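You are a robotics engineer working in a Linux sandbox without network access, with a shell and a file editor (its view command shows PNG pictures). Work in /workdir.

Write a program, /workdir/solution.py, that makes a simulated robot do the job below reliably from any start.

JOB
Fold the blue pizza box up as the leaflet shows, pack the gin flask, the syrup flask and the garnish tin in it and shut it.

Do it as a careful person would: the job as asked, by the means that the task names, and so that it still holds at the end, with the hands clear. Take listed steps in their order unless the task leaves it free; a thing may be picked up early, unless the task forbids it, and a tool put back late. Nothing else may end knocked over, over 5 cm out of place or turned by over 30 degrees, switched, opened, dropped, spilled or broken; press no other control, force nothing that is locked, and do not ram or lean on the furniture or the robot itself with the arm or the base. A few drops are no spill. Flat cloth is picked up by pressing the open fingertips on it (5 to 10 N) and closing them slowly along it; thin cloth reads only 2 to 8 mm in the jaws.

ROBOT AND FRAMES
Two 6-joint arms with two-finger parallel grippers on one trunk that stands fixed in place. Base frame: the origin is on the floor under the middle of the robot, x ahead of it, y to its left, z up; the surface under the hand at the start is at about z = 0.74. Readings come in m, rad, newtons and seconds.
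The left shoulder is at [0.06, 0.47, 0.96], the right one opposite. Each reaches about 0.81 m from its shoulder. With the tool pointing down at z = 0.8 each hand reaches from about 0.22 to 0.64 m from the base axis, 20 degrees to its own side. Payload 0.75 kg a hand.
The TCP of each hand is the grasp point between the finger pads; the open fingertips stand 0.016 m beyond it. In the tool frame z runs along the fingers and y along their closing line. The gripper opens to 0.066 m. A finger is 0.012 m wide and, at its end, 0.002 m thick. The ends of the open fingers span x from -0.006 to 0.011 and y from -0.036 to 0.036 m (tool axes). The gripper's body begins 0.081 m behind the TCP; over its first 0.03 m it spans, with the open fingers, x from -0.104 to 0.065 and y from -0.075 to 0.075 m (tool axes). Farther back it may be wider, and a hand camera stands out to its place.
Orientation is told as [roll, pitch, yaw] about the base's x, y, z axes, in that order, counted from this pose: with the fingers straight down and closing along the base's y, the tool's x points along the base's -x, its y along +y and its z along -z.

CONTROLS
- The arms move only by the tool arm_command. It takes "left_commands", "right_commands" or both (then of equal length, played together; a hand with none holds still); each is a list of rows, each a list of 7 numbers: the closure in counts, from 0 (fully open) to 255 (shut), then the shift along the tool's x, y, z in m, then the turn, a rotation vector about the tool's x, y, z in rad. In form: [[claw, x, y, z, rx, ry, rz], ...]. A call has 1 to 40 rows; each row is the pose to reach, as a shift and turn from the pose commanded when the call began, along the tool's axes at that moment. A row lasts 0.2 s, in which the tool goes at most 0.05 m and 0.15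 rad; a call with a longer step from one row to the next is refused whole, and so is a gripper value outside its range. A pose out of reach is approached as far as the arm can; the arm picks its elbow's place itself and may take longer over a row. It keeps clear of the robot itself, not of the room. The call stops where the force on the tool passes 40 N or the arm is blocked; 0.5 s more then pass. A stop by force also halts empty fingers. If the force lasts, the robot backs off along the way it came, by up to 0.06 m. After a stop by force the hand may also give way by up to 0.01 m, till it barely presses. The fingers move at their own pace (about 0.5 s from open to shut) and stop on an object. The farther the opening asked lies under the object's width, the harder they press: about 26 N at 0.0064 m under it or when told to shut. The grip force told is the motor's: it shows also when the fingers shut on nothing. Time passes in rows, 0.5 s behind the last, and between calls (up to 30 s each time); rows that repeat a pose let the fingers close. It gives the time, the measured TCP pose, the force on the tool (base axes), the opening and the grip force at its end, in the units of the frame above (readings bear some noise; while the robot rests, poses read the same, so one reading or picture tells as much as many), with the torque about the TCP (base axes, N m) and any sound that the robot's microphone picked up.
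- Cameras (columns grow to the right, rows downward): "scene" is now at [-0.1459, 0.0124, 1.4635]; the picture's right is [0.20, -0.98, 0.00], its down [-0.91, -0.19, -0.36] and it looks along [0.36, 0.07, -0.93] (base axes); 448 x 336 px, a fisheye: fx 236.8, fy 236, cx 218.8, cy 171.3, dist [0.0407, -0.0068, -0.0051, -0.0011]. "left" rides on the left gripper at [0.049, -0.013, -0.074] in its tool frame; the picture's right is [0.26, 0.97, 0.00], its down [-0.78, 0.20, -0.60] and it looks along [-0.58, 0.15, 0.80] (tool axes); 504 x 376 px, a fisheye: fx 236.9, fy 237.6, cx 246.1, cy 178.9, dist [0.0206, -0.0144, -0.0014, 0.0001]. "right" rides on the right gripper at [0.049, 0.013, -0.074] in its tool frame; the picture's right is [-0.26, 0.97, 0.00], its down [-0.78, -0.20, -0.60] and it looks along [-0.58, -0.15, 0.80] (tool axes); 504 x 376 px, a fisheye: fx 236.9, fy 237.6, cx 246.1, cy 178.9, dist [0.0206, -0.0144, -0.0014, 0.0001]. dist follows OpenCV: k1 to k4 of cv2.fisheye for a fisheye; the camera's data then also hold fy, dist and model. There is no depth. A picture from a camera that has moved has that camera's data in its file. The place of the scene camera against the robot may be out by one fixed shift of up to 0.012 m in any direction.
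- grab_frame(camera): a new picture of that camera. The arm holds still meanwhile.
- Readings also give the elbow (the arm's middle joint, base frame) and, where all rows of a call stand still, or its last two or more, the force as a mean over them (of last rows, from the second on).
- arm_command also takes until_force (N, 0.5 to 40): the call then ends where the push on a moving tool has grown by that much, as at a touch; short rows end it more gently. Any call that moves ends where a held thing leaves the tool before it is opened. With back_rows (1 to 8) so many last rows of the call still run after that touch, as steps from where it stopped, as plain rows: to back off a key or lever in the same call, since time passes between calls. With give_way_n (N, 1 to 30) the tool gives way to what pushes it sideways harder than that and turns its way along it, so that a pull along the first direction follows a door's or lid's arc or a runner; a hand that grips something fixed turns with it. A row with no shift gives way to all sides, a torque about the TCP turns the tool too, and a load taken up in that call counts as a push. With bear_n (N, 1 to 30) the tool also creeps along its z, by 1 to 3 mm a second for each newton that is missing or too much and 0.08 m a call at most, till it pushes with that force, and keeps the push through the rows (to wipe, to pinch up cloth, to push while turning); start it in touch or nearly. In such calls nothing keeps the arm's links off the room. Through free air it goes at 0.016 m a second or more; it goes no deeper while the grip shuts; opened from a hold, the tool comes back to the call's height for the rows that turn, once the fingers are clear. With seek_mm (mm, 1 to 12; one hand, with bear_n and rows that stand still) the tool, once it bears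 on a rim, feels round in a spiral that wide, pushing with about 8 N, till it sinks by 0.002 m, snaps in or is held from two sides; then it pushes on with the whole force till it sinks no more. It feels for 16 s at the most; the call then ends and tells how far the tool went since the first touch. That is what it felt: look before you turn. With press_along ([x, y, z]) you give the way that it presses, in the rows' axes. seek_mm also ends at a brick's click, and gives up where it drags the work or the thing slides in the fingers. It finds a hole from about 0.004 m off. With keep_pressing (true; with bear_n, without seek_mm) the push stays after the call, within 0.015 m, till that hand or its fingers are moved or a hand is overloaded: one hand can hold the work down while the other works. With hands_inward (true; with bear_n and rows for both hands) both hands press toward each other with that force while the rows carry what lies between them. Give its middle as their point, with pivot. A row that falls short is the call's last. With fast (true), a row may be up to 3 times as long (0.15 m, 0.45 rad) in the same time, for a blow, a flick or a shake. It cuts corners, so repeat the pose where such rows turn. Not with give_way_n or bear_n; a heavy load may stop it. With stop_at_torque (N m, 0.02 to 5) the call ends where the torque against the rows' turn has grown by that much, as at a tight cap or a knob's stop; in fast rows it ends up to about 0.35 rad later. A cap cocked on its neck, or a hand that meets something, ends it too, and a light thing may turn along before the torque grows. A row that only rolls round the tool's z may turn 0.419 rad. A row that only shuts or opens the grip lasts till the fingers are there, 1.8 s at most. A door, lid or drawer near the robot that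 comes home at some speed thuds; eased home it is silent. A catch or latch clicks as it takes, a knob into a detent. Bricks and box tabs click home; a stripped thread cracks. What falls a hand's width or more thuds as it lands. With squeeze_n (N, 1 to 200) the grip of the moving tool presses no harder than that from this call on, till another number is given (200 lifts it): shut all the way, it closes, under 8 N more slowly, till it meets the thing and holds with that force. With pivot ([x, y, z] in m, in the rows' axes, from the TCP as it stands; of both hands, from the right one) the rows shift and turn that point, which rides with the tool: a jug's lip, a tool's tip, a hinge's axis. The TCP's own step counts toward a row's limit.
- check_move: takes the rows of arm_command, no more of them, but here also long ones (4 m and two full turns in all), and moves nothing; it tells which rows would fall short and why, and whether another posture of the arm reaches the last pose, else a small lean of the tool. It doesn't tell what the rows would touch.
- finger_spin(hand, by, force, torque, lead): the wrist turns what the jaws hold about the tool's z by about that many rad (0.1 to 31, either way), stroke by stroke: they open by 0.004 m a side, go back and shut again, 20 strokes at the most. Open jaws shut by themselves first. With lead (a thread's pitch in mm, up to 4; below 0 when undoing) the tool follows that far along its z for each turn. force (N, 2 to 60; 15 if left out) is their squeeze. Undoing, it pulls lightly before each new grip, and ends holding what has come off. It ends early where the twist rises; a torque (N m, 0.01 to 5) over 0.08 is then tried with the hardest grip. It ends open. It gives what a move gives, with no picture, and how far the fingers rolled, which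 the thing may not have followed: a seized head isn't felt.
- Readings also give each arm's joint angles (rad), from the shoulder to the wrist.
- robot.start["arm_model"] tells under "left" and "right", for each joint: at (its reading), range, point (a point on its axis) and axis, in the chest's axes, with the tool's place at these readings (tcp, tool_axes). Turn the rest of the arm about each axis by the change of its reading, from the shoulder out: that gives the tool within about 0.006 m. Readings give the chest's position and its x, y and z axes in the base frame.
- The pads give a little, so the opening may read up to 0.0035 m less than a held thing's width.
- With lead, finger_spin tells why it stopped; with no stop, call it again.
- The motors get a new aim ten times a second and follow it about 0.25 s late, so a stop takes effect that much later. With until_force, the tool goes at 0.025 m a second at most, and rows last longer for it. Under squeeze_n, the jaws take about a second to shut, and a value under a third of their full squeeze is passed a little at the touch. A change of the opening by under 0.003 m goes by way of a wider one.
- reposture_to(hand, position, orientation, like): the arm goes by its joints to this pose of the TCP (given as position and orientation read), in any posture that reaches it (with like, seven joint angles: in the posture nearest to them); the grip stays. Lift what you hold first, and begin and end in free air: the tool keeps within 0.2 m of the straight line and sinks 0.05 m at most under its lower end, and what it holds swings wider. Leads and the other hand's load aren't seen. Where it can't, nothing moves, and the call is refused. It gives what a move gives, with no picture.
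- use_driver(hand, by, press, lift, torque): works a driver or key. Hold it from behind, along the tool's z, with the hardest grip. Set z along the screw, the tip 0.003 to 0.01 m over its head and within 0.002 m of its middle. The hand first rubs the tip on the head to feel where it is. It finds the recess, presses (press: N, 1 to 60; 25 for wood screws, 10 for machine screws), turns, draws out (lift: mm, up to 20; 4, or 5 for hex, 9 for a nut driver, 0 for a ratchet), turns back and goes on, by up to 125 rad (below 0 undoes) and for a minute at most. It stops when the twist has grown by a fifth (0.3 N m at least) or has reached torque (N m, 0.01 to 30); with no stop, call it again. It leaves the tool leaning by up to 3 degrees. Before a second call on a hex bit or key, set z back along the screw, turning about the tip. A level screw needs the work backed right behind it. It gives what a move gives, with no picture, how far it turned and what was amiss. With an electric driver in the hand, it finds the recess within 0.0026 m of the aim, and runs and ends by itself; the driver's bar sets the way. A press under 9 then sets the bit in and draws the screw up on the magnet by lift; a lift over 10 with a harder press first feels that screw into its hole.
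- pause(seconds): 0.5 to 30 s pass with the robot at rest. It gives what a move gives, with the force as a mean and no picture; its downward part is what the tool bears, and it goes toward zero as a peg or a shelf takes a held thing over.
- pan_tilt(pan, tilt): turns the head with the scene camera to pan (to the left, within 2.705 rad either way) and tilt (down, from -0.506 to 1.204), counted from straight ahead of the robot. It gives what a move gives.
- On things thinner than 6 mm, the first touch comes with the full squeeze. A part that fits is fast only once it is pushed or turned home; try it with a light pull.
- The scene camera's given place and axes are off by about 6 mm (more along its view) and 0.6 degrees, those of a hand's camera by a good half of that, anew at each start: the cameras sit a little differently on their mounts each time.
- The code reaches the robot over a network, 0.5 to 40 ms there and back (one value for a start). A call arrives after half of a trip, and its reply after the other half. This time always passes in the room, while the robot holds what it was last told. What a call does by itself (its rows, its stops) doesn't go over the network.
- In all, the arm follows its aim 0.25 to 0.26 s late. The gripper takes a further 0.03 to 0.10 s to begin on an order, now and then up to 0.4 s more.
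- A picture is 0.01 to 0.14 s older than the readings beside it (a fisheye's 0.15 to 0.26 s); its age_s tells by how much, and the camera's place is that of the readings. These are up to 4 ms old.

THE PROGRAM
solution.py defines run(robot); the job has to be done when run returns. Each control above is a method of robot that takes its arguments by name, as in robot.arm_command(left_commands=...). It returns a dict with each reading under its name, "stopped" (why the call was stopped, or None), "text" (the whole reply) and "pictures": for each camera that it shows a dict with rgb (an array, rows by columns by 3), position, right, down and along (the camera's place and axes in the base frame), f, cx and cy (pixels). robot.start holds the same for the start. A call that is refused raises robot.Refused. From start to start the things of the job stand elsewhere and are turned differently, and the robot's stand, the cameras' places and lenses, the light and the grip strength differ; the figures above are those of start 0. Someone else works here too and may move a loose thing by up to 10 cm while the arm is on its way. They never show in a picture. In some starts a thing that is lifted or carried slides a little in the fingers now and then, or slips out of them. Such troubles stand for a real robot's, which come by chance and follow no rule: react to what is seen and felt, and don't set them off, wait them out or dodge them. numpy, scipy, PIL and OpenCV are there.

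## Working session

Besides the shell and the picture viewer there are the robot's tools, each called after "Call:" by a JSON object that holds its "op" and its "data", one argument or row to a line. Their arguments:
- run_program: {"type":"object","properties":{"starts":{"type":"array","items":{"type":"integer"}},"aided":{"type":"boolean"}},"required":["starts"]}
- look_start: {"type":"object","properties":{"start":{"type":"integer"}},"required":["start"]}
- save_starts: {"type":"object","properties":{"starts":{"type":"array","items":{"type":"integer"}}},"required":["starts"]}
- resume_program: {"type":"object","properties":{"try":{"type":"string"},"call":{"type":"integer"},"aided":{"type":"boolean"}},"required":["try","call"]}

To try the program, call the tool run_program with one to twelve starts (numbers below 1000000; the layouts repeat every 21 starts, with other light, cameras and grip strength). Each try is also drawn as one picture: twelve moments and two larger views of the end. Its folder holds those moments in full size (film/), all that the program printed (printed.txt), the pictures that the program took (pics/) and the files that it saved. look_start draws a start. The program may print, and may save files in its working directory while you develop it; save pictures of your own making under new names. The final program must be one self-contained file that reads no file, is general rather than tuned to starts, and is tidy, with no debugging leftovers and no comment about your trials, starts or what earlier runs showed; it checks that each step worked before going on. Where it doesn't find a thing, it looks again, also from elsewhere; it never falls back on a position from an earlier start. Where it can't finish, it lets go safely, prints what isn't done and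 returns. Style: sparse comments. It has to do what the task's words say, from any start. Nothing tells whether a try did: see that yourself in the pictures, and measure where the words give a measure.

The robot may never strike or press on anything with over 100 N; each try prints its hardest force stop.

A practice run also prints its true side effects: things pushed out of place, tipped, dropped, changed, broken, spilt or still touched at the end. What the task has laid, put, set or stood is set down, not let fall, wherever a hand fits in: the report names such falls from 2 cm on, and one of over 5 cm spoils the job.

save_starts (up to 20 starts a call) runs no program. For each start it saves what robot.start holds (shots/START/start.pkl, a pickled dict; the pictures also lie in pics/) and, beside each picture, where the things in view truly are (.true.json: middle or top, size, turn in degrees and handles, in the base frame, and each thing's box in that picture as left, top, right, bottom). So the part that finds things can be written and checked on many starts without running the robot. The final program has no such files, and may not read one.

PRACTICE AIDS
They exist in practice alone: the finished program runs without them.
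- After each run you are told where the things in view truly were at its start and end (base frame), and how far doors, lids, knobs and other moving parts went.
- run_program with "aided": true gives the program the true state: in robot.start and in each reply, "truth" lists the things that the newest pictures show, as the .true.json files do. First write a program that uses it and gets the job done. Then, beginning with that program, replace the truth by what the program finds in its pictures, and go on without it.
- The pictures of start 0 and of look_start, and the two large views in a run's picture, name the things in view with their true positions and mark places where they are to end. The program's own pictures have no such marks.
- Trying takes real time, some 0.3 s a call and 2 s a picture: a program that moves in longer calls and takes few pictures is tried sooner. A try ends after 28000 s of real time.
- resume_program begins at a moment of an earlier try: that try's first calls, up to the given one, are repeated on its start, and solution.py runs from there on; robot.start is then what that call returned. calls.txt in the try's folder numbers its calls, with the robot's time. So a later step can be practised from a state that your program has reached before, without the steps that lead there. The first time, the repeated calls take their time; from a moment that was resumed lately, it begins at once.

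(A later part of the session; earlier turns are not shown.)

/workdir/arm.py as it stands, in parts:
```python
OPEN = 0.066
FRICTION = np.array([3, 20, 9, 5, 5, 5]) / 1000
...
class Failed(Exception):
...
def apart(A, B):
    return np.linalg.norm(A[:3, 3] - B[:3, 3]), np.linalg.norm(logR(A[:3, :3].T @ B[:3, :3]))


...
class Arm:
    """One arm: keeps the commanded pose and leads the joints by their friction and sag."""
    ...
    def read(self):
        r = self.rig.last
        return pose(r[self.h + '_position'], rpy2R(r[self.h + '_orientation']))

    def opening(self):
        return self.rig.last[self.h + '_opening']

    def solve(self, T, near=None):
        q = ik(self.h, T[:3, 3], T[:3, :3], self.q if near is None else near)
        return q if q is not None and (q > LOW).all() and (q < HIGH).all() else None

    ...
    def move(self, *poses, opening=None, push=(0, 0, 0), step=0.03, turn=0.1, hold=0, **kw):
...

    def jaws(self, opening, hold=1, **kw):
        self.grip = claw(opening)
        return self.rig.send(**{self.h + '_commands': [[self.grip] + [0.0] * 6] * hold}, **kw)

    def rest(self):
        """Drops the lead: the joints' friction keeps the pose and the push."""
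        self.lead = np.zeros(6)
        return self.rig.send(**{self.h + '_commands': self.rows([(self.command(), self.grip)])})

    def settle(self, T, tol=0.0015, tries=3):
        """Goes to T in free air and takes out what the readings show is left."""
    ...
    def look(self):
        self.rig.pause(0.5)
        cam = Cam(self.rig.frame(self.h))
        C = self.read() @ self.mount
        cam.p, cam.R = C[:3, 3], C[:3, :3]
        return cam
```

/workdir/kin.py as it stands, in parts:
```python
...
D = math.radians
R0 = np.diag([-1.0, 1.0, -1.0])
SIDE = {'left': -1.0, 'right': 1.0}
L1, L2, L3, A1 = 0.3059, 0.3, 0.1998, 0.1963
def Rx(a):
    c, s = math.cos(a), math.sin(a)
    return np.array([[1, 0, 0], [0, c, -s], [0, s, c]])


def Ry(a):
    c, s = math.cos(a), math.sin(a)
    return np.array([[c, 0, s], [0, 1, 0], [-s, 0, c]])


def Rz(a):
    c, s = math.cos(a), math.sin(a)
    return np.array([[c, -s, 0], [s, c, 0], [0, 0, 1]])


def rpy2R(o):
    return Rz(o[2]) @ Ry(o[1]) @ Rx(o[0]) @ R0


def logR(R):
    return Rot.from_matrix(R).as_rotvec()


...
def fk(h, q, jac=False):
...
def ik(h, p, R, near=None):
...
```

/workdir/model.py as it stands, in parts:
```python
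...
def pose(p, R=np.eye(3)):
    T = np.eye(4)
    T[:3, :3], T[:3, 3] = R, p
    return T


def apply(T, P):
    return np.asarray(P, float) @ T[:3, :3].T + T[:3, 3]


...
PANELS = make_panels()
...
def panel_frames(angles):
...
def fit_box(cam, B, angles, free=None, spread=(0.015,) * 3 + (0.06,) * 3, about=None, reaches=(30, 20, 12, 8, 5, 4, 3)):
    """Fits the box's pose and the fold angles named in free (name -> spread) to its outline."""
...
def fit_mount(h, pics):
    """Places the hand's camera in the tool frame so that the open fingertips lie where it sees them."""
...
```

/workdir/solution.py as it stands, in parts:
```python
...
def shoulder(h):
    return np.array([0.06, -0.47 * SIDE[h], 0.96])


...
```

View /workdir/v/a.png

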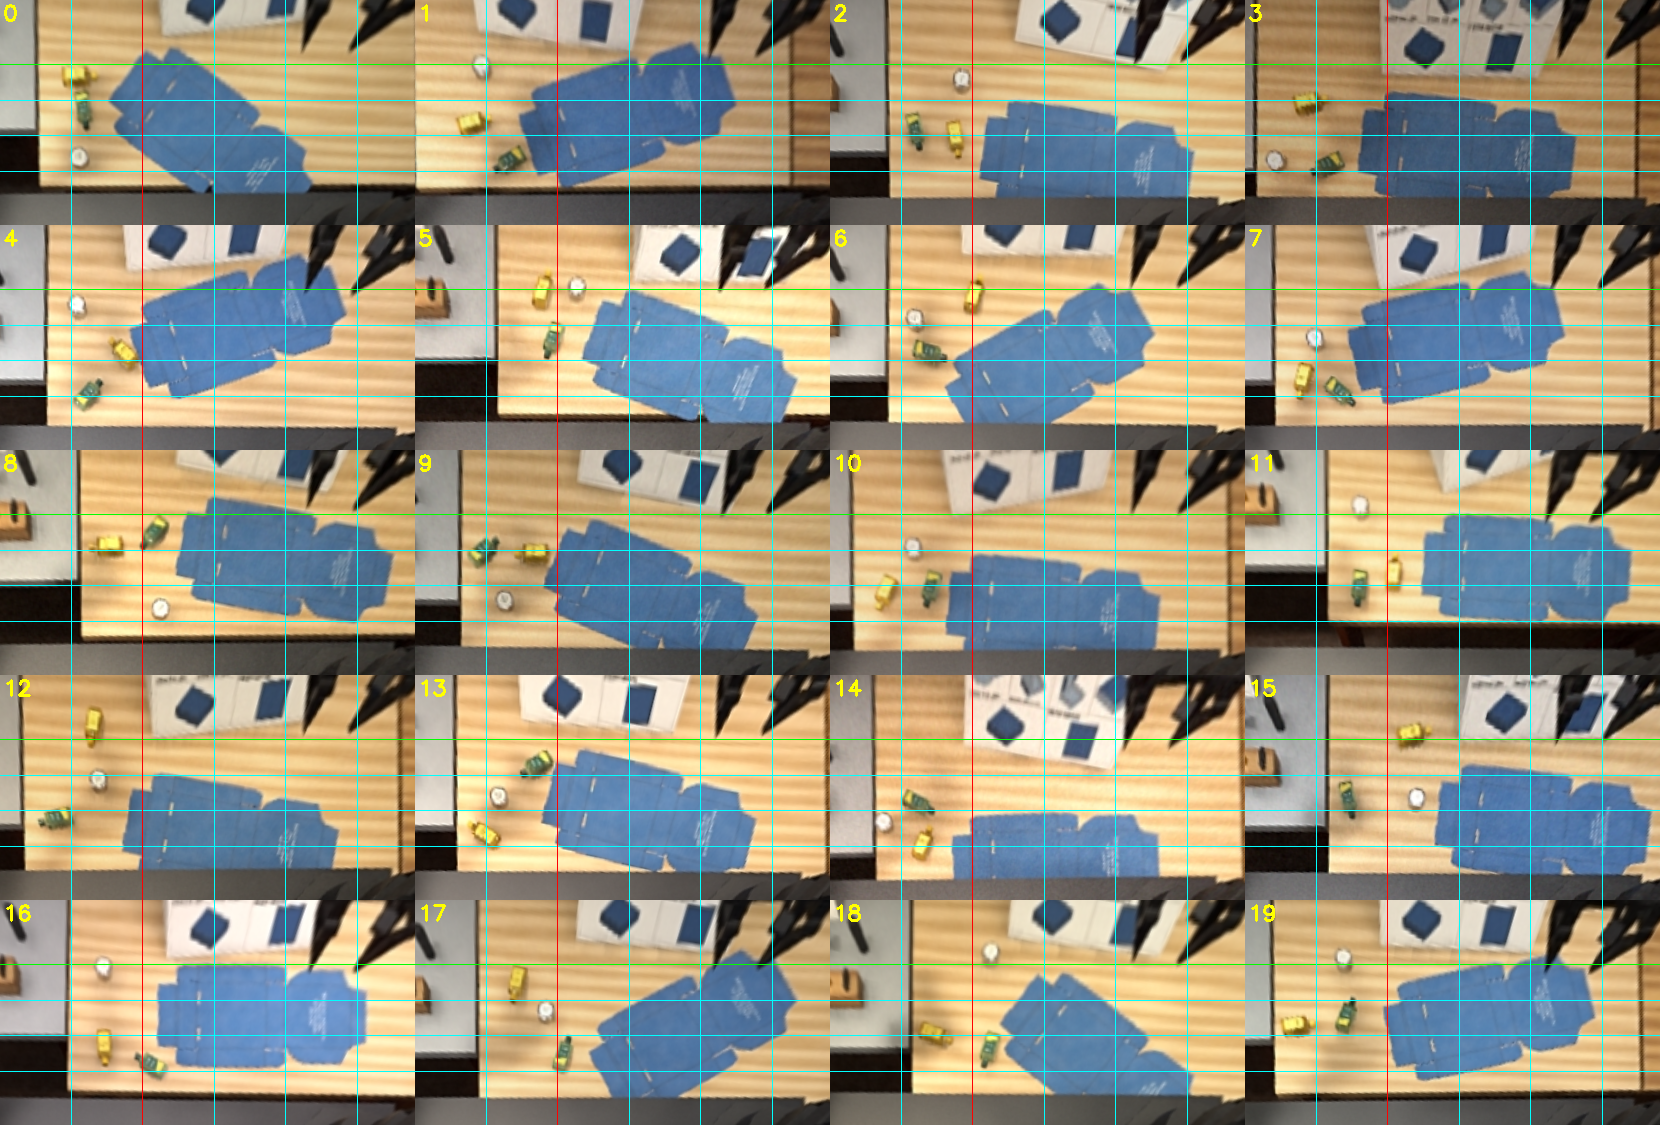

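```bash
cd /workdir; head -5 runs/033_start10/calls.txt | cut -c1-200; tail -2 runs/033_start10/calls.txt | cut -c1-200
python3 - <<'E'
s=open('arm.py').read()
s=s.replace('''    def jaws(self''','''    def go(self, T, clear=0.1, opening=None):
        """Up to the height clear over the table, across by the joints, and down to T."""
        def over(P):
            return pose(P[:3, 3] + [0, 0, max(0.0, TABLE + clear - apply(P, [0, 0, 0.016])[2])], P[:3, :3])

        q0, q1 = self.solve(over(self.want)), ik(self.h, over(T)[:3, 3], T[:3, :3])
        if q0 is None or q1 is None:
            raise Failed('the %s hand cannot get to %s' % (self.h, np.round(T[:3, 3], 3)))
        n = 1 + int(np.abs(q1 - q0).max() / 0.14)
        way = [over(pose(*fk(self.h, q0 + (q1 - q0) * k / n))) for k in range(n + 1)]
        return self.move(*way, T, opening=[None] + [opening] * (n + 1), step=0.04, turn=0.14)

    def jaws(self''')
s=s.replace("OPEN = 0.066","TABLE = 0.74\nOPEN = 0.066")
open('arm.py','w').write(s)
E
cat > dev.py <<'E'
import pickle, base64
np.set_printoptions(suppress=True, linewidth=200, precision=1)
LOG = []
NAMES = {'left side': ('side', 1), 'right side': ('side', -1), 'front wall': 'front', 'wall top': 'top', 'inner wall': 'inner', 'back wall': 'back', 'lid': 'lid', 'lid flap': 'flap',
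         'left lid wing': ('wing', 1), 'right lid wing': ('wing', -1), 'left front ear': ('ear', 1, 1), 'left back ear': ('ear', 1, -1), 'right front ear': ('ear', -1, 1), 'right back ear': ('ear', -1, -1)}
def short(k): return k if isinstance(k, str) else k[0][0] + ''.join('+' if s > 0 else '-' for s in k[1:])
class Rig:
    def __init__(s, robot):
        s.robot = robot; s.last = robot.start; s.true = {}; s.trueB = None; s.calls = 0; s.things = {}; s.told = {}; s.note(s.last, 0)
        s.left, s.right = Arm(s, 'left'), Arm(s, 'right')
        if STATE:
            st = pickle.loads(base64.b64decode(STATE))
            for h in SIDE: vars(getattr(s, h)).update(st.pop(h))
            vars(s).update(st)
        else:
            for a in (s.left, s.right):
                a.sent = pose(a.sent[:3, 3] + [0, 0, 0.003], R0)
                a.mount = fit_mount(a.h, [s.last['pictures'][a.h]])[0]
    def mark(s, name):
        st = {k: v for k, v in vars(s).items() if k not in ('robot', 'last', 'left', 'right')}
        for h in SIDE: st[h] = {k: v for k, v in vars(getattr(s, h)).items() if k != 'rig'}
        pickle.dump(st, open('cp_%s.pkl' % name, 'wb')); print('--', name, 'call', s.calls, 't %.0f' % s.last['t'])
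    def note(s, r, n=1):
        s.calls += n
        for t in r.get('truth', []):
            n = t['name'].replace('blue pizza box ', ''); s.things[n] = t
            if 'now' in t and n in NAMES: s.true[NAMES[n]] = D(t['now'])
            if n == 'blue pizza box': s.trueB = pose([*t['centre'][:2], 0.74], Rz(D(t['yaw'] - 180))); s.tb = (*t['centre'], (t['yaw']) % 360 - 180, t['tilt'])
        LOG.append(dict(r={a: b for a, b in r.items() if a not in ('scene', 'left', 'right', 'arm_model')}, last={a: b for a, b in s.last.items() if a not in ('text', 'pictures', 'truth', 'scene', 'left', 'right', 'arm_model')}, true=dict(s.true), trueB=s.trueB, call=s.calls, mount={h: getattr(s, h).mount for h in SIDE if hasattr(s, h)}))
    def send(s, **kw):
        s.last = s.robot.arm_command(**kw); s.note(s.last)
        if s.last['stopped']: print('   STOP', s.calls, s.last['stopped'])
        for l in s.last['text'].split('\n'):
            if 'sound' in l or 'heard' in l or 'click' in l or 'short' in l: print('   TEXT', s.calls, l[:200])
        return s.last
    def frame(s, c):
        r = s.robot.grab_frame(camera=c); s.note(r); return r['pictures'][c]
    def pause(s, t):
        s.last = s.robot.pause(seconds=t); s.note(s.last)
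    def head(s, pan, tilt):
        s.last = s.robot.pan_tilt(pan=pan, tilt=tilt); s.note(s.last)
    def tell(s, what, a=None):
        x = ''
        if a is not None: x = 'tip %s op %.0f f %.1f F %s' % (apply(np.linalg.inv(s.trueB) @ a.read(), a.spot) * 1000, a.opening() * 1000, s.last[a.h + '_grasp_force'], np.round(s.last[a.h + '_contact_force']).astype(int))
        now = {k: round(math.degrees(v)) for k, v in s.true.items()}; now['box'] = s.tb
        print('#%d' % s.calls, what, x, ' '.join('%s=%s' % (short(k), v) for k, v in now.items() if v != s.told.get(k, 0))); s.told = now
def run(robot):
    g = Rig(robot)
    try:
        names = [n for n, _ in STAGES]
        for name, f in STAGES[names.index(FROM) if STATE else 0:]:
            g.mark(name)
            if name == UNTIL: break
            f(g)
    except Failed as e: print('FAILED', e)
    finally: pickle.dump(LOG, open('log.pkl', 'wb'))
def hand(tip, R, y=0.0):
    return pose(np.array(tip) / 1000 - R @ [0.0035, y / 1000, 0.016], R)
def aim(yaw, roll=0, pitch=0):
    # closing line (tool y) along box heading yaw; roll lifts the +y finger; pitch leans the body to tool +x
    return Rz(D(yaw - 90)) @ R0 @ Rx(-D(roll)) @ Ry(-D(pitch))
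def locate(g, a, B=None, free=None):
    cam = a.look(); B0 = g.trueB if B is None else B
    Bh, ang, good, sure = fit_box(cam, B0, g.true, free, about=a.read()[:3, 3])
    T = np.linalg.inv(Bh) @ a.read()
    print('  fit', g.calls, good, 'corr', (apply(Bh, T[:3, 3]) - apply(B0, T[:3, 3])) * 1000, np.degrees(logR(Bh[:3, :3] @ B0[:3, :3].T)))
    return Bh
E
cat > mk.py <<'E'
# usage: mk.py [UNTIL] [RUN FROM]
import sys,base64,pickle
a=sys.argv[1:]; until=a[0] if a else ''; st='';fr=''
if len(a)>1:
    import glob
    d=glob.glob(f'runs/{a[1]}*')[0]; b=open(f'{d}/cp_{a[2]}.pkl','rb').read(); st=base64.b64encode(b).decode(); fr=a[2]; print('resume',d,'call',pickle.loads(b)['calls'])
open('solution.py','w').write(''.join(open(f).read() for f in ('kin.py','cam.py','model.py','arm.py','dev.py','e.py'))+f'\nSTATE, FROM, UNTIL = {st!r}, {fr!r}, {until!r}\n')
E
cat > e.py <<'E'
cos, sin = (lambda t: math.cos(D(t))), (lambda t: math.sin(D(t)))
def press(g, a, x, y, R, force=18, opening=OPEN):
    B = g.trueB; a.spot = np.array([0.0035, 0, 0.016])
    L = lambda z: B @ hand([x, y, z], R)
    a.go(L(25), opening=opening); a.settle(L(12)); a.move(L(1), step=0.004)
    a.move(L(1), push=[0, 0, -force]); a.rest(); g.tell('press', a)
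def rise(a, dz=0.03, **kw):
    a.move(pose([0, 0, dz]) @ a.want, step=0.01, **kw)
def drag(g, x, y, yaw):
    a = g.right
    press(g, a, 0, 0, aim(0), 8)
    M = pose([x, y, TABLE], Rz(D(yaw))) @ np.linalg.inv(g.trueB)
    a.move(M @ a.want, push=(0, 0, -8), step=0.01, turn=0.04); g.tell('dragged', a)
    rise(a); g.tell('up')
def scoop(g, a, E, R, f, rises, skew=0, grip=9, stiff=0.42, most=5.5):
    # E: frame on the hinge, x outward; R: the flap's width; f: the finger used
    a.spot = np.array([0.0035, 0.03 * f, 0.016])
    def H(t, lean, out=0, dz=0):
        return B @ E @ hand([R * cos(t) + out, 0, R * sin(t) + dz + 3 * sin(lean)], aim(90 - 90 * f, -lean * f, skew), 30 * f)
    F = lambda h, v: (B @ E)[:3, :3] @ [-h, 0, v]
    B = g.trueB
    a.go(H(0, 5, 6, 30), opening=0.06)
    a.settle(H(0, 5, 5, 12))
    B = locate(g, a)
    a.move(H(0, 5, 5, -1), step=0.004, push=F(0, -3))
    a.move(H(0, 5, -1, -1), step=0.003, push=F(6, -3)); g.tell('touch', a)
    a.move(H(0, 20, -1, -1), turn=0.04, push=F(6, -3)); g.tell('roll', a)
    a.move(H(0, 20, 4, -1), step=0.003, push=F(-2, -3))
    a.move(H(0, 8, 4, -1), turn=0.05, push=F(0, -3))
    a.move(H(0, 8, -1, -1), step=0.003, push=F(grip + 1, -3)); g.tell('load', a)
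    for part in rises:
        a.move(*[H(t, 8, -1) for t in part], push=[F(grip, (min(most, stiff * t) - grip * sin(t)) / cos(t)) for t in part], step=0.003); g.tell(part[-1], a)
    return B, H, F
def side(g, s):
    a, l = g.right, g.left
    a.go(g.trueB @ hand([130 * s, -60, 80], aim(0)))
    press(g, l, -45 if s > 0 else 10, 0, aim(180, 0, -40))
    E = pose([0.0915 * s, -0.03, 0], Rz(D(90 - 90 * s)))
    B, H, F = scoop(g, a, E, 51.3, s, [(5, 11, 18), (26, 35, 45)])
    a.move(H(60, 8, -1, -4), H(75, 4, 0, -10), push=[F(7, 0), F(5, 0)], step=0.004); g.tell(75, a)
    arc = lambda t: B @ E @ hand([36 * cos(t) + 1.5 * sin(t), -15 * s, 36 * sin(t) + 1.5 - 1.5 * cos(t)], aim(90 - 90 * s), 14 * s)
    a.move(arc(90), opening=0.028, push=F(5, 0), step=0.005)
    U = np.linspace(90, 138, 6)[1:]
    a.move(*[arc(u) for u in U], push=[F(5 * sin(u), 5 * cos(u)) for u in U], step=0.006); g.tell('over', a)
    g.pause(12); g.tell('held', a)
    a.move(*[arc(u) for u in np.linspace(138, 80, 6)[1:]], step=0.008); g.tell('back', a)
    rise(a, 0.04); locate(g, a); g.tell('rest')
    rise(l)
def ears(g):
    a, l = g.right, g.left
    a.go(g.trueB @ hand([0, -60, 100], aim(0)))
    press(g, l, 0, 180, aim(180, 0, -30), 12)
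    a.spot = np.array([0.0035, 0, 0.0])
    for s, e in ((1, 1), (-1, 1), (1, -1), (-1, -1)):
        R = aim(0, 0, -20 if e > 0 else 0)
        B = g.trueB; side = g.true['side', s]
        def P(t, off=10, up=0):
            F = panel_frames({('side', s): side, ('ear', s, e): D(t)})['ear', s, e]
            p = apply(F, np.array([s * 141, e * 128, -off]) / 1000)
            p[2] = 0.05 + up / 1000
            return B @ pose(p - R @ a.spot, R)
        a.go(P(0, 20, 35), opening=0, clear=0.08)
        B = locate(g, a)
        a.move(P(0, 20), step=0.01)
        a.move(*[P(t) for t in np.linspace(0, 135, 10)], step=0.01); g.tell('ear', a)
        g.pause(10)
        a.move(*[P(t) for t in np.linspace(135, 70, 5)], P(70, 12, 35), step=0.012); g.tell('rest')
    rise(l)
STAGES = [('drag', lambda g: drag(g, 0.39, -0.16, 0)), ('far', lambda g: side(g, 1)), ('near', lambda g: side(g, -1)), ('ears', ears), ('front', lambda g: 0)]
E
python3 mk.py
```

```text
1 1.9 s arm_command
2 5.8 s arm_command
3 7.1 s arm_command
4 8.0 s arm_command
5 8.7 s arm_command
93 905.3 s pause
94 935.8 s pause
```

Call:
{"op": "run_program", "data": {
  "starts": [10],
  "aided": true
}}

```text
start 10: the program ran to its end; ended at 79 s after 54 calls; force stops 0; side effects: none; picture: runs/034_start10/film.png
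truly, at the start (base frame, m): blue pizza box middle [0.33, -0.143, 0.741], turned 175.0 degrees; gin flask middle [0.379, 0.106, 0.751], turned 73.0 degrees; blue pizza box inside top [0.329, -0.145, 0.743], turned 175.0 degrees; syrup flask middle [0.369, 0.23, 0.751], turned 65.0 degrees; garnish tin middle [0.486, 0.151, 0.752], turned -104.0 degrees; blue pizza box inner wall middle [0.347, 0.036, 0.741], turned to 0.0 degrees (shut 90.0, open 0.0); blue pizza box wall top middle [0.344, 0.007, 0.741], turned to -0.0 degrees (shut 90.0, open 0.0); blue pizza box front wall middle [0.341, -0.021, 0.741], turned to -0.0 degrees (shut 90.0, open 0.0); blue pizza box left side middle [0.446, -0.154, 0.741], turned to 0.0 degrees (shut 90.0, open 0.0); blue pizza box right side middle [0.213, -0.132, 0.741], turned to 0.0 degrees (shut 90.0, open 0.0); blue pizza box back wall middle [0.318, -0.265, 0.741], turned to -0.0 degrees (shut 90.0, open 0.0); blue pizza box right front ear middle [0.225, -0.01, 0.741], turned to -0.0 degrees (shut 90.0, open 0.0); blue pizza box left front ear middle [0.458, -0.032, 0.741], turned to -0.0 degrees (shut 90.0, open 0.0); blue pizza box left back ear middle [0.434, -0.275, 0.741], turned to 0.0 degrees (shut 90.0, open 0.0); blue pizza box right back ear middle [0.202, -0.253, 0.741], turned to 0.0 degrees (shut 90.0, open 0.0); blue pizza box lid middle [0.307, -0.381, 0.741], turned to 0.0 degrees (shut 90.0, open 0.0)
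truly, at the end (base frame, m): blue pizza box middle [0.354, -0.146, 0.741], turned 174.0 degrees; gin flask middle [0.379, 0.106, 0.751], turned 73.0 degrees; blue pizza box inside top [0.354, -0.148, 0.743], turned 174.0 degrees; syrup flask middle [0.369, 0.23, 0.751], turned 65.0 degrees; garnish tin middle [0.486, 0.151, 0.752], turned -104.0 degrees; blue pizza box right side middle [0.238, -0.133, 0.742], turned to 0.1 degrees (shut 90.0, open 0.0); blue pizza box left side middle [0.471, -0.159, 0.742], turned to 0.0 degrees (shut 90.0, open 0.0); blue pizza box front wall middle [0.368, -0.024, 0.741], turned to -0.0 degrees (shut 90.0, open 0.0); blue pizza box right back ear middle [0.224, -0.254, 0.742], turned to 0.1 degrees (shut 90.0, open 0.0); blue pizza box wall top middle [0.371, 0.004, 0.742], turned to 0.0 degrees (shut 90.0, open 0.0); blue pizza box back wall middle [0.341, -0.268, 0.741], turned to 0.0 degrees (shut 90.0, open 0.0); blue pizza box left front ear middle [0.484, -0.037, 0.742], turned to 0.0 degrees (shut 90.0, open 0.0); blue pizza box right front ear middle [0.251, -0.011, 0.742], turned to -0.0 degrees (shut 90.0, open 0.0); blue pizza box inner wall middle [0.374, 0.032, 0.742], turned to 0.0 degrees (shut 90.0, open 0.0); blue pizza box left back ear middle [0.457, -0.28, 0.742], turned to 0.1 degrees (shut 90.0, open 0.0); blue pizza box right lid wing middle [0.221, -0.375, 0.742], turned to 0.0 degrees (shut 90.0, open 0.0)
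truly, parts that move: blue pizza box inner wall turns from 90 (shut) to 0 (open) degrees: 0 at the start, 0 to 0 on the way, 0 at the end; blue pizza box wall top turns from 90 (shut) to 0 (open) degrees: -0 at the start, -0 to -0 on the way, 0 at the end; blue pizza box front wall turns from 90 (shut) to 0 (open) degrees: -0 at the start, -0 to -0 on the way, -0 at the end; blue pizza box left side turns from 90 (shut) to 0 (open) degrees: 0 at the start, -0.1 to 0.2 on the way, 0 at the end; blue pizza box right side turns from 90 (shut) to 0 (open) degrees: 0 at the start, 0 to 0.1 on the way, 0.1 at the end; blue pizza box back wall turns from 90 (shut) to 0 (open) degrees: -0 at the start, -0 to -0 on the way, 0 at the end; blue pizza box right front ear turns from 90 (shut) to 0 (open) degrees: -0 at the start, -0 to -0 on the way, -0 at the end; blue pizza box left front ear turns from 90 (shut) to 0 (open) degrees: -0 at the start, -0 to -0 on the way, 0 at the end
-- drag call 0 t 0
#5 press tip [ 0.6 -0.2  2.8] op 66 f 0.0 F [ 0 -2  2] box=(0.33, -0.143, 0.741, -5.0, 0)
#6 dragged tip [20.4 -5.   2.7] op 65 f 0.0 F [-13  -6  13] box=(0.367, -0.146, 0.741, -7.0, 0)
#7 up  box=(0.369, -0.148, 0.741, -7.0, 0)
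-- far call 7 t 10
#14 press tip [-44.3  -1.3   4.1] op 66 f 0.1 F [-6  8  1] 
  fit 21 181 corr [-0.6  0.6 -0.8] [ 1.1 -0.4  0.6]
#23 touch tip [142.9 -29.2   0.7] op 61 f 1.9 F [20  6  0] 
#24 roll tip [142.7 -27.    0.5] op 60 f 0.0 F [-16 -10   9] box=(0.364, -0.147, 0.742, -7.0, 0)
#27 load tip [143.2 -27.    0.5] op 61 f 2.4 F [19  7 -2] 
#28 18 tip [142.  -27.6  10.8] op 60 f 0.1 F [17 10 -8] box=(0.354, -0.147, 0.742, -6.0, 0)
#29 45 tip [128.4 -28.9  27.7] op 60 f 0.1 F [17 10 -7] 
#30 75 tip [113.  -30.6  35.3] op 60 f 0.1 F [15 10 -6] 
#32 over tip [ 91.2 -47.3  21.2] op 28 f 0.1 F [11  8 -6] 
#33 held tip [ 90.6 -47.   22.3] op 28 f 0.1 F [ 6  3 -5] box=(0.354, -0.147, 0.741, -6.0, 0)
#34 back tip [130.8 -47.3  36.2] op 28 f 0.1 F [-13  -8   1] 
  fit 37 157 corr [-0.3  0.9 -1. ] [ 0.9 -0.2  0.7]
#37 rest  
-- near call 38 t 62
#45 press tip [12.2 -1.1  3. ] op 66 f 0.0 F [-1  1  0] box=(0.354, -0.146, 0.741, -6.0, 0)
   STOP 46 stopped in row 4 (right hand): the arm was blocked (arm near the robot's body); the commanded pose is now the measured one
   TEXT 47 right hand out of reach, approached as far as the arm can: row 3 (row 3: the arm would meet the robot's body; short by 0.015 m and 0.0 rad)
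  fit 52 162 corr [-2.7  2.3 -1.6] [ 0.7 -0.2  0.2]
   TEXT 53 right hand out of reach, approached as far as the arm can: row 1 (row 1: the arm would meet the robot's body; short by 0.005 m and 0.0 rad)
#54 touch tip [-131.2  -19.9   50.4] op 60 f 0.0 F [ -6 -10   3] 
FAILED the right hand cannot reach [ 0.2 -0.2  0.8]
```

```bash
cd /workdir; python3 - <<'E'
s=open('e.py').read()
s=s.replace("push=[0, 0, -force]","push=(0, 0, -force)")
a=s.index("def drag"); b=s.index("def scoop")
s=s[:a]+'''def drag(g, x, y, yaw):
    a = g.right
    for k in range(3):
        goal = pose([x, y, TABLE], Rz(D(yaw))); d, r = apart(goal, g.trueB)
        if d < 0.006 and r < D(3): break
        press(g, a, 0, 0, aim(0), 8)
        M = goal @ np.linalg.inv(g.trueB)
        a.move(M @ a.want, push=(0, 0, -8), step=0.006, turn=0.03); g.tell('dragged', a)
        rise(a); g.tell('up')
'''+s[b:]
open('e.py','w').write(s)
E
python3 mk.py
```

```text
(no output)
```

Call:
{"op": "run_program", "data": {
  "starts": [10],
  "aided": true
}}

```text
start 10: the program ran to its end; ended at 86 s after 55 calls; force stops 0; side effects: none; picture: runs/035_start10/film.png
truly, at the start (base frame, m): blue pizza box middle [0.33, -0.143, 0.741], turned 175.0 degrees; gin flask middle [0.379, 0.106, 0.751], turned 73.0 degrees; blue pizza box inside top [0.329, -0.145, 0.743], turned 175.0 degrees; syrup flask middle [0.369, 0.23, 0.751], turned 65.0 degrees; garnish tin middle [0.486, 0.151, 0.752], turned -104.0 degrees; blue pizza box inner wall middle [0.347, 0.036, 0.741], turned to 0.0 degrees (shut 90.0, open 0.0); blue pizza box wall top middle [0.344, 0.007, 0.741], turned to -0.0 degrees (shut 90.0, open 0.0); blue pizza box front wall middle [0.341, -0.021, 0.741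], turned to -0.0 degrees (shut 90.0, open 0.0); blue pizza box left side middle [0.446, -0.154, 0.741], turned to 0.0 degrees (shut 90.0, open 0.0); blue pizza box right side middle [0.213, -0.132, 0.741], turned to 0.0 degrees (shut 90.0, open 0.0); blue pizza box back wall middle [0.318, -0.265, 0.741], turned to -0.0 degrees (shut 90.0, open 0.0); blue pizza box right front ear middle [0.225, -0.01, 0.741], turned to -0.0 degrees (shut 90.0, open 0.0); blue pizza box left front ear middle [0.458, -0.032, 0.741], turned to -0.0 degrees (shut 90.0, open 0.0); blue pizza box left back ear middle [0.434, -0.275, 0.741], turned to 0.0 degrees (shut 90.0, open 0.0); blue pizza box right back ear middle [0.202, -0.253, 0.741], turned to 0.0 degrees (shut 90.0, open 0.0); blue pizza box lid middle [0.307, -0.381, 0.741], turned to 0.0 degrees (shut 90.0, open 0.0)
truly, at the end (base frame, m): blue pizza box middle [0.38, -0.151, 0.741], turned 172.0 degrees; gin flask middle [0.379, 0.106, 0.751], turned 73.0 degrees; blue pizza box inside top [0.38, -0.152, 0.743], turned 172.0 degrees; syrup flask middle [0.369, 0.23, 0.751], turned 65.0 degrees; garnish tin middle [0.486, 0.151, 0.752], turned -104.0 degrees; blue pizza box right side middle [0.264, -0.134, 0.742], turned to 0.0 degrees (shut 90.0, open 0.0); blue pizza box right back ear middle [0.247, -0.255, 0.742], turned to 0.1 degrees (shut 90.0, open 0.0); blue pizza box front wall middle [0.397, -0.03, 0.742], turned to 0.0 degrees (shut 90.0, open 0.0); blue pizza box left side middle [0.478, -0.165, 0.766], turned to 72.8 degrees (shut 90.0, open 0.0); blue pizza box right front ear middle [0.282, -0.013, 0.742], turned to 0.0 degrees (shut 90.0, open 0.0); blue pizza box wall top middle [0.401, -0.001, 0.742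], turned to -0.0 degrees (shut 90.0, open 0.0); blue pizza box back wall middle [0.363, -0.272, 0.741], turned to -0.0 degrees (shut 90.0, open 0.0); blue pizza box left front ear middle [0.495, -0.043, 0.766], turned to 0.0 degrees (shut 90.0, open 0.0); blue pizza box inner wall middle [0.405, 0.027, 0.742], turned to -0.0 degrees (shut 90.0, open 0.0); blue pizza box left back ear middle [0.461, -0.285, 0.766], turned to 0.1 degrees (shut 90.0, open 0.0); blue pizza box right lid wing middle [0.24, -0.376, 0.742], turned to 0.0 degrees (shut 90.0, open 0.0)
truly, parts that move: blue pizza box inner wall turns from 90 (shut) to 0 (open) degrees: 0 at the start, 0 to 0 on the way, -0 at the end; blue pizza box wall top turns from 90 (shut) to 0 (open) degrees: -0 at the start, -0 to -0 on the way, -0 at the end; blue pizza box front wall turns from 90 (shut) to 0 (open) degrees: -0 at the start, -0 to 0.1 on the way, 0 at the end; blue pizza box left side turns from 90 (shut) to 0 (open) degrees: 0 at the start, 0 to 123.5 on the way, 72.8 at the end; blue pizza box right side turns from 90 (shut) to 0 (open) degrees: 0 at the start, 0 to 0.1 on the way, 0 at the end; blue pizza box back wall turns from 90 (shut) to 0 (open) degrees: -0 at the start, -0 to -0 on the way, -0 at the end; blue pizza box right front ear turns from 90 (shut) to 0 (open) degrees: -0 at the start, -0 to -0 on the way, 0 at the end; blue pizza box left front ear turns from 90 (shut) to 0 (open) degrees: -0 at the start, -0 to -0 on the way, 0 at the end
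-- drag call 0 t 0
#5 press tip [ 0.6 -0.2  2.7] op 66 f 0.0 F [-4 -5  6] box=(0.33, -0.143, 0.741, -5.0, 0)
#6 dragged tip [ 5.8 -4.8  2.8] op 65 f 0.0 F [-15  -6  14] box=(0.381, -0.149, 0.741, -6.0, 0)
#7 up  box=(0.382, -0.15, 0.741, -7.0, 0)
#12 press tip [-1.  -0.1  2.6] op 66 f 0.1 F [-5 -5  7] 
#13 dragged tip [ 1.7 -5.1  3. ] op 66 f 0.2 F [ 2  5 -3] box=(0.385, -0.151, 0.741, -7.0, 0)
#14 up  box=(0.386, -0.153, 0.742, -7.0, 0)
#19 press tip [0.  1.3 2.8] op 66 f 0.0 F [-1 -1  5] box=(0.386, -0.153, 0.741, -7.0, 0)
#20 dragged tip [ 1.9 -1.2  3. ] op 66 f 0.1 F [6 9 2] box=(0.386, -0.154, 0.741, -7.0, 0)
#21 up  box=(0.387, -0.155, 0.741, -7.0, 0)
-- far call 21 t 27
#30 press tip [-42.7  -1.    3. ] op 66 f 0.0 F [  7 -11  12] box=(0.386, -0.154, 0.741, -7.0, 0)
  fit 37 182 corr [ 0.1  2.4 -0.7] [ 1.  -0.4  1.5]
#39 touch tip [142.4 -28.6   0.2] op 60 f 1.3 F [21  6  0] 
#40 roll tip [142.1 -28.4   0.4] op 60 f 0.8 F [-15 -11   8] s+=1
#43 load tip [141.4 -27.1   0.5] op 61 f 3.7 F [24  7 -2] 
#44 18 tip [139.8 -29.2  10.4] op 61 f 4.0 F [ 24   7 -11] s+=12 box=(0.383, -0.155, 0.741, -7.0, 0)
#45 45 tip [130.5 -27.6  32. ] op 61 f 3.1 F [24  5 -7] s+=39 box=(0.381, -0.156, 0.741, -8.0, 0)
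#46 75 tip [115.6 -28.3  44. ] op 61 f 3.4 F [21  7 -2] s+=62 box=(0.381, -0.155, 0.741, -8.0, 0)
#48 over tip [ 89.2 -39.2  31.8] op 28 f 1.2 F [14  8  1] s+=123
#49 held tip [ 88.3 -39.4  31.7] op 29 f 2.4 F [ 9  5 -1] s+=124
#50 back tip [122.6 -40.9  36.9] op 28 f 0.0 F [-14  -8   2] s+=73
  fit 53 162 corr [-0.8  3.6  1.1] [ 0.9 -0.7  0.8]
#53 rest  
-- near call 54 t 83
FAILED the left hand cannot reach [ 0.4 -0.1  0.8]
```

```bash
cd /workdir
python3 - <<'E'
s=open('e.py').read()
a=s.index("def drag"); b=s.index("def scoop")
s=s[:a]+'''def drag(g, x, y):
    a = g.right
    for k in range(3):
        M = pose([x, y, TABLE] - g.trueB[:3, 3])
        if np.linalg.norm(M[:3, 3]) < 0.015: break
        press(g, a, 0, 0, aim(0), 8)
        a.move(M @ a.want, push=(0, 0, -8), step=0.006, turn=0.03); g.tell('dragged', a)
        rise(a)
def shift(g, x, y, yaw):
    a = g.right; a.spot = np.array([0.0035, 0, 0.016])
    goal = pose([x, y, TABLE], Rz(D(yaw)))
    B = g.trueB; H = lambda z: B @ hand([94, -50, z], aim(0))
    a.go(H(70), opening=0.04, clear=0.07); B = locate(g, a)
    a.move(H(24), step=0.01); a.jaws(0, 3); g.tell('pinched', a)
    M = goal @ np.linalg.inv(g.trueB)
    a.move(H(27), M @ H(27), M @ H(24), step=0.008, turn=0.04); g.tell('moved', a)
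    a.jaws(0.03, 2); rise(a, 0.05); g.tell('shifted')
def leaning(g, h, x, y, lean):
    v = apply(np.linalg.inv(g.trueB), shoulder(h))[:2] - np.array([x, y]) / 1000
    return aim(math.degrees(math.atan2(v[1], v[0])) + 90, 0, -lean)
'''+s[b:]
s=s.replace("press(g, l, -45 if s > 0 else 10, 0, aim(180, 0, -40))","press(g, l, -45, 0, leaning(g, 'left', -45, 0, 35)) if s > 0 else press(g, l, 10, 10, aim(192, 0, -32))")
s=s.replace("-0.03, 0], Rz","-0.02, 0], Rz").replace("-15 * s, 36","-25 * s, 36")
s=s.replace("push=F(5, 0), step=0.005)","push=F(5, 0), step=0.005); a.spot[1] = 0.014 * s")
s=s.replace("np.linspace(90, 138, 6)","np.linspace(90, 152, 6)").replace("np.linspace(138, 80, 6)","np.linspace(152, 80, 6)")
s=s[:s.index("STAGES")]+"STAGES = [('drag', lambda g: drag(g, 0.36, -0.14)), ('far', lambda g: side(g, 1)), ('shift', lambda g: shift(g, 0.395, -0.13, 0)), ('near', lambda g: side(g, -1)), ('ears', ears), ('front', lambda g: 0)]\n"
open('e.py','w').write(s)
E
python3 mk.py
```

```text
(no output)
```

Call:
{"op": "run_program", "data": {
  "starts": [12],
  "aided": true
}}

```text
start 12: the program ran to its end; ended at 15 s after 10 calls; force stops 0; side effects: none; picture: runs/036_start12/film.png
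truly, at the start (base frame, m): blue pizza box middle [0.321, -0.162, 0.741], turned 170.0 degrees; gin flask middle [0.354, 0.23, 0.751], turned 14.0 degrees; blue pizza box inside top [0.32, -0.164, 0.743], turned 170.0 degrees; syrup flask middle [0.596, 0.126, 0.751], turned 80.0 degrees; garnish tin middle [0.452, 0.112, 0.752], turned 22.0 degrees; blue pizza box front wall middle [0.342, -0.041, 0.741], turned to -0.0 degrees (shut 90.0, open 0.0); blue pizza box inner wall middle [0.352, 0.015, 0.741], turned to 0.0 degrees (shut 90.0, open 0.0); blue pizza box wall top middle [0.347, -0.013, 0.741], turned to -0.0 degrees (shut 90.0, open 0.0); blue pizza box left side middle [0.436, -0.182, 0.741], turned to 0.0 degrees (shut 90.0, open 0.0); blue pizza box right side middle [0.205, -0.142, 0.741], turned to -0.0 degrees (shut 90.0, open 0.0); blue pizza box left front ear middle [0.457, -0.062, 0.741], turned to -0.0 degrees (shut 90.0, open 0.0); blue pizza box right front ear middle [0.227, -0.021, 0.741], turned to -0.0 degrees (shut 90.0, open 0.0); blue pizza box back wall middle [0.299, -0.282, 0.741], turned to -0.0 degrees (shut 90.0, open 0.0); blue pizza box left back ear middle [0.415, -0.302, 0.741], turned to 0.0 degrees (shut 90.0, open 0.0); blue pizza box right back ear middle [0.184, -0.262, 0.741], turned to 0.0 degrees (shut 90.0, open 0.0); blue pizza box lid middle [0.279, -0.398, 0.741], turned to 0.0 degrees (shut 90.0, open 0.0)
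truly, at the end (base frame, m): blue pizza box middle [0.355, -0.141, 0.741], turned 168.0 degrees; gin flask middle [0.354, 0.23, 0.751], turned 14.0 degrees; blue pizza box inside top [0.355, -0.143, 0.743], turned 168.0 degrees; syrup flask middle [0.596, 0.126, 0.751], turned 80.0 degrees; garnish tin middle [0.452, 0.112, 0.752], turned 22.0 degrees; blue pizza box left back ear middle [0.445, -0.284, 0.742], turned to 0.2 degrees (shut 90.0, open 0.0); blue pizza box left side middle [0.47, -0.164, 0.742], turned to 0.2 degrees (shut 90.0, open 0.0); blue pizza box back wall middle [0.33, -0.261, 0.741], turned to -0.0 degrees (shut 90.0, open 0.0); blue pizza box left lid wing middle [0.411, -0.4, 0.742], turned to 0.1 degrees (shut 90.0, open 0.0); blue pizza box left front ear middle [0.494, -0.044, 0.742], turned to 0.0 degrees (shut 90.0, open 0.0); leaflet middle [0.694, -0.234, 0.873], turned -84.0 degrees; blue pizza box lid middle [0.307, -0.375, 0.741], turned to -0.0 degrees (shut 90.0, open 0.0); blue pizza box front wall middle [0.38, -0.021, 0.742], turned to 0.0 degrees (shut 90.0, open 0.0); blue pizza box inner wall middle [0.391, 0.035, 0.742], turned to 0.0 degrees (shut 90.0, open 0.0); blue pizza box right back ear middle [0.216, -0.237, 0.742], turned to 0.1 degrees (shut 90.0, open 0.0); blue pizza box wall top middle [0.385, 0.007, 0.742], turned to 0.0 degrees (shut 90.0, open 0.0)
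truly, parts that move: blue pizza box front wall turns from 90 (shut) to 0 (open) degrees: -0 at the start, -0 to -0 on the way, 0 at the end; blue pizza box inner wall turns from 90 (shut) to 0 (open) degrees: 0 at the start, 0 to 0 on the way, 0 at the end; blue pizza box wall top turns from 90 (shut) to 0 (open) degrees: -0 at the start, -0 to -0 on the way, 0 at the end; blue pizza box left side turns from 90 (shut) to 0 (open) degrees: 0 at the start, 0 to 0.2 on the way, 0.2 at the end; blue pizza box right side turns from 90 (shut) to 0 (open) degrees: -0 at the start, -0 to 0.1 on the way, 0.1 at the end; blue pizza box left front ear turns from 90 (shut) to 0 (open) degrees: -0 at the start, -0 to -0 on the way, 0 at the end; blue pizza box right front ear turns from 90 (shut) to 0 (open) degrees: -0 at the start, -0 to -0 on the way, 0 at the end; blue pizza box back wall turns from 90 (shut) to 0 (open) degrees: -0 at the start, -0 to -0 on the way, -0 at the end
-- drag call 0 t 0
#7 press tip [3.  1.5 3.3] op 66 f 0.0 F [0 1 1] box=(0.321, -0.161, 0.741, -10.0, 0)
#8 dragged tip [3.8 1.6 3.3] op 66 f 0.1 F [-14 -14  15] box=(0.355, -0.141, 0.741, -12.0, 0)
-- far call 9 t 12
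FAILED the left hand cannot reach [ 0.3 -0.1  0.8]
```

```bash
cd /workdir; cat > dry.py <<'E'
# usage: dry.py x y yaw stage... : reach check without the robot
import sys,pickle,traceback
src=''.join(open(f).read() for f in ('kin.py','cam.py','model.py','arm.py','dev.py','e.py'))+"\nSTATE=FROM=UNTIL=''\n"
exec(src)
class Mock:
    def __init__(s):
        s.start=pickle.load(open('shots/12/start.pkl','rb')); s.start.pop('truth',None); s.r=dict(s.start); s.T={h:pose(s.r[h+'_position'],rpy2R(s.r[h+'_orientation'])) for h in SIDE}; s.r['text']=''; s.r['stopped']=None
    def arm_command(s,**kw):
        for h in SIDE:
            if h+'_commands' in kw:
                a=getattr(g,h); T=pose(*fk(h,a.q)); s.r[h+'_position']=T[:3,3]; s.r[h+'_orientation']=Rot.from_matrix(T[:3,:3]@R0).as_euler('xyz'); s.r[h+'_opening']=OPEN*(1-a.grip/255)
                W=T[:3,3]-T[:3,2]*L3; far[h]=max(far[h],np.linalg.norm(W-shoulder(h))); qs[h].append(a.q)
                s.r['t']+=.2*len(kw[h+'_commands'])+.5
        return dict(s.r)
    def pause(s,seconds): return dict(s.r)
def locate(g,a,*r,**k): return g.trueB
g=Rig(Mock()); x,y,w=map(float,sys.argv[1:4]); g.trueB=pose([x,y,TABLE],Rz(D(w))); g.tb=0; g.tell=lambda *a:0
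g.true={k:0. for k in PANELS}; g.true['side',1]=g.true['side',-1]=D(83)
np.set_printoptions(precision=2)
for n,f in STAGES:
    if n in sys.argv[4:]:
        far={h:0 for h in SIDE}; qs={h:[] for h in SIDE}
        try: f(g); print(n,'ok',end=' ')
        except Failed as e: print(n,e,[l.lineno for l in traceback.extract_tb(e.__traceback__)],[src.split('\n')[l.lineno-1].strip()[:80] for l in traceback.extract_tb(e.__traceback__) if l.filename=='<string>'][1:3])
        for h in SIDE:
            if qs[h]: print('\n  ',h,'%.3f'%far[h],np.min(qs[h],0),np.max(qs[h],0),end='')
        print()
E
python3 - <<'E'
s=open('/workdir/e.py').read()
s=s.replace("math.degrees(math.atan2(v[1], v[0])) + 90, 0","math.degrees(math.atan2(v[1], v[0])) + 72, 0")
open('/workdir/e.py','w').write(s)
E
python3 dry.py 0.355 -0.141 -12 far shift; python3 dry.py 0.395 -0.13 0 near ears; python3 -c "
import pickle
print([j['range'] for j in pickle.load(open('shots/12/start.pkl','rb'))['arm_model']['left']['joints']])"
```

```text
far ok 
   left 0.535 [1.1  0.91 1.18 0.46 0.47 2.36] [1.1  0.97 1.19 0.5  0.51 2.41]
   right 0.547 [0.51 0.51 1.08 0.   0.81 2.21] [0.69 0.95 1.77 0.23 1.38 2.47]
shift ok 
   right 0.521 [ 0.59  0.53  1.27 -0.    0.89  2.16] [ 0.6   0.79  1.64 -0.    1.16  2.38]
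near the right hand cannot reach [ 0.28 -0.15  0.77] [23, 626, 596, 584, 424] ['B, H, F = scoop(g, a, E, 51.3, s, [(5, 11, 18), (26, 35, 45)])', "a.move(H(0, 20, -1, -1), turn=0.04, push=F(6, -3)); g.tell('roll', a)"]

   left 0.575 [0.98 1.07 0.84 0.31 0.68 2.56] [0.98 1.12 0.85 0.32 0.71 2.58]
   right 0.377 [ 0.93  0.22  2.   -0.13  0.6   2.5 ] [ 1.01  0.5   2.1  -0.    0.82  2.69]
ears the right hand cannot get to [ 0.51 -0.01  0.82] [23, 619, 443] ["raise Failed('the %s hand cannot get to %s' % (self.h, np.round(T[:3, 3], 3)))"]

   left 0.457 [0.75 0.69 1.63 0.74 0.54 1.67] [0.75 0.74 1.63 0.79 0.58 1.74]
   right 0.445 [ 0.69  0.42  1.69 -0.    1.03  2.26] [ 0.69  0.42  1.69 -0.    1.03  2.26]Traceback (most recent call last):
  File "<string>", line 3, in <module>
    print([j['range'] for j in pickle.load(open('shots/12/start.pkl','rb'))['arm_model']['left']['joints']])
                               ~~~~~~~~~~~~~~~~~~~~~~~~~~~~~~~~~~~~~~~~~~~~~~~~~~~~~~~~~~~~~~~~~^^^^^^^^^^
KeyError: 'joints'
```

```bash
cd /workdir; python3 -c "
import pickle
m=pickle.load(open('shots/12/start.pkl','rb'))['arm_model']; print(m.keys()); print(m['right'])"
cat > t.py <<'E'
exec(''.join(open(f).read() for f in ('kin.py','cam.py','model.py','arm.py','dev.py')))
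np.set_printoptions(precision=2)
for tip,y in (([252,-150,740],-30),([252,-200,740],-30),([340,-175,765],-14)):
  for lean in (0,20):
    for skew in (0,-15,-25):
        T=hand(tip,aim(0,lean,skew),y); print(tip,lean,skew,ik('right',T[:3,3],T[:3,:3]))
for lean in (20,25,30):
  for yaw in (-90,-45,0):
    T=hand([505,0,835],aim(yaw,0,-lean)); print(lean,yaw,ik('right',T[:3,3],T[:3,:3]))
E
python3 t.py
```

```text
dict_keys(['left', 'right'])
{'at': [0.90181, 0.27506, 0.0, 1.44793, -0.00175, 1.43065, 0.90146], 'range': [[-3.05433, 3.05433], [-1.81514, 1.22173], [0.0, 0.0], [0.03491, 3.10669], [-3.05433, 3.05433], [-1.8326, 2.19911], [-3.05433, 3.05433]], 'point': [[0.06, -0.47, -0.048], [0.06, -0.47, 0.0], [0.06, -0.47, 0.0], [0.1461, -0.3611, 0.2726], [0.2687, -0.2061, 0.2422], [0.33, -0.1285, 0.2271], [0.3294, -0.1296, 0.1224]], 'axis': [[0.0, 0.0, 1.0], [-0.7844, 0.6202, 0.0], [0.0, 0.0, 0.0], [-0.7844, 0.6202, 0.0], [0.6131, 0.7753, -0.1515], [-0.7846, 0.62, -0.0017], [-0.0061, -0.0105, -0.9999]], 'slides': [False, False, False, False, False, False, False], 'tcp': [0.3289, -0.1306, 0.0274], 'tool_axes': [[-1.0, 0.0003, 0.0053], [0.0002, 0.9999, -0.0105], [-0.0053, -0.0105, -0.9999]]}
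[252, -150, 740] 0 0 [0.96 0.52 1.95 0.   0.67 2.53]
[252, -150, 740] 0 -15 [0.87 0.46 2.14 0.46 0.39 2.02]
[252, -150, 740] 0 -25 [0.79 0.45 2.23 1.17 0.33 1.27]
[252, -150, 740] 20 0 [ 1.14  0.45  2.11 -0.67  0.53 -3.  ]
[252, -150, 740] 20 -15 [ 1.05  0.39  2.3  -1.28  0.17 -2.47]
[252, -150, 740] 20 -25 [ 0.97  0.39  2.4  -3.05  0.2  -0.77]
[252, -200, 740] 0 0 [0.88 0.44 2.12 0.   0.58 2.45]
[252, -200, 740] 0 -15 [0.76 0.39 2.28 0.59 0.34 1.79]
[252, -200, 740] 0 -25 [0.67 0.4  2.36 1.3  0.35 1.  ]
[252, -200, 740] 20 0 [ 1.07  0.37  2.29 -0.8   0.43 -2.92]
[252, -200, 740] 20 -15 [ 0.95  0.32  2.46 -1.99  0.13 -1.84]
[252, -200, 740] 20 -25 [ 0.85  0.34  2.54  2.99  0.29 -0.63]
[340, -175, 765] 0 0 [0.78 0.52 1.83 0.   0.79 2.35]
[340, -175, 765] 0 -15 [0.68 0.45 1.99 0.39 0.56 1.93]
[340, -175, 765] 0 -25 [0.6  0.45 2.08 0.82 0.5  1.46]
[340, -175, 765] 20 0 [ 0.93  0.43  2.04 -0.58  0.53  2.98]
[340, -175, 765] 20 -15 [ 0.82  0.37  2.21 -0.44  0.15  2.76]
[340, -175, 765] 20 -25 [0.72 0.37 2.29 2.07 0.13 0.18]
20 -90 [ 0.91  1.13  0.43 -0.28  1.37 -2.21]
20 -45 [ 0.82  0.93  0.83 -0.01  1.03 -3.11]
20 0 [0.72 1.09 0.51 0.27 1.31 2.26]
25 -90 [ 0.93  1.03  0.65 -0.37  1.21 -2.12]
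25 -45 [ 0.82  0.85  1.   -0.02  0.85 -3.1 ]
25 0 [0.7  1.   0.7  0.36 1.16 2.17]
30 -90 [ 0.95  0.98  0.79 -0.47  1.1  -2.03]
30 -45 [ 0.82  0.8   1.14 -0.03  0.68 -3.09]
30 0 [0.68 0.95 0.84 0.46 1.05 2.08]
```

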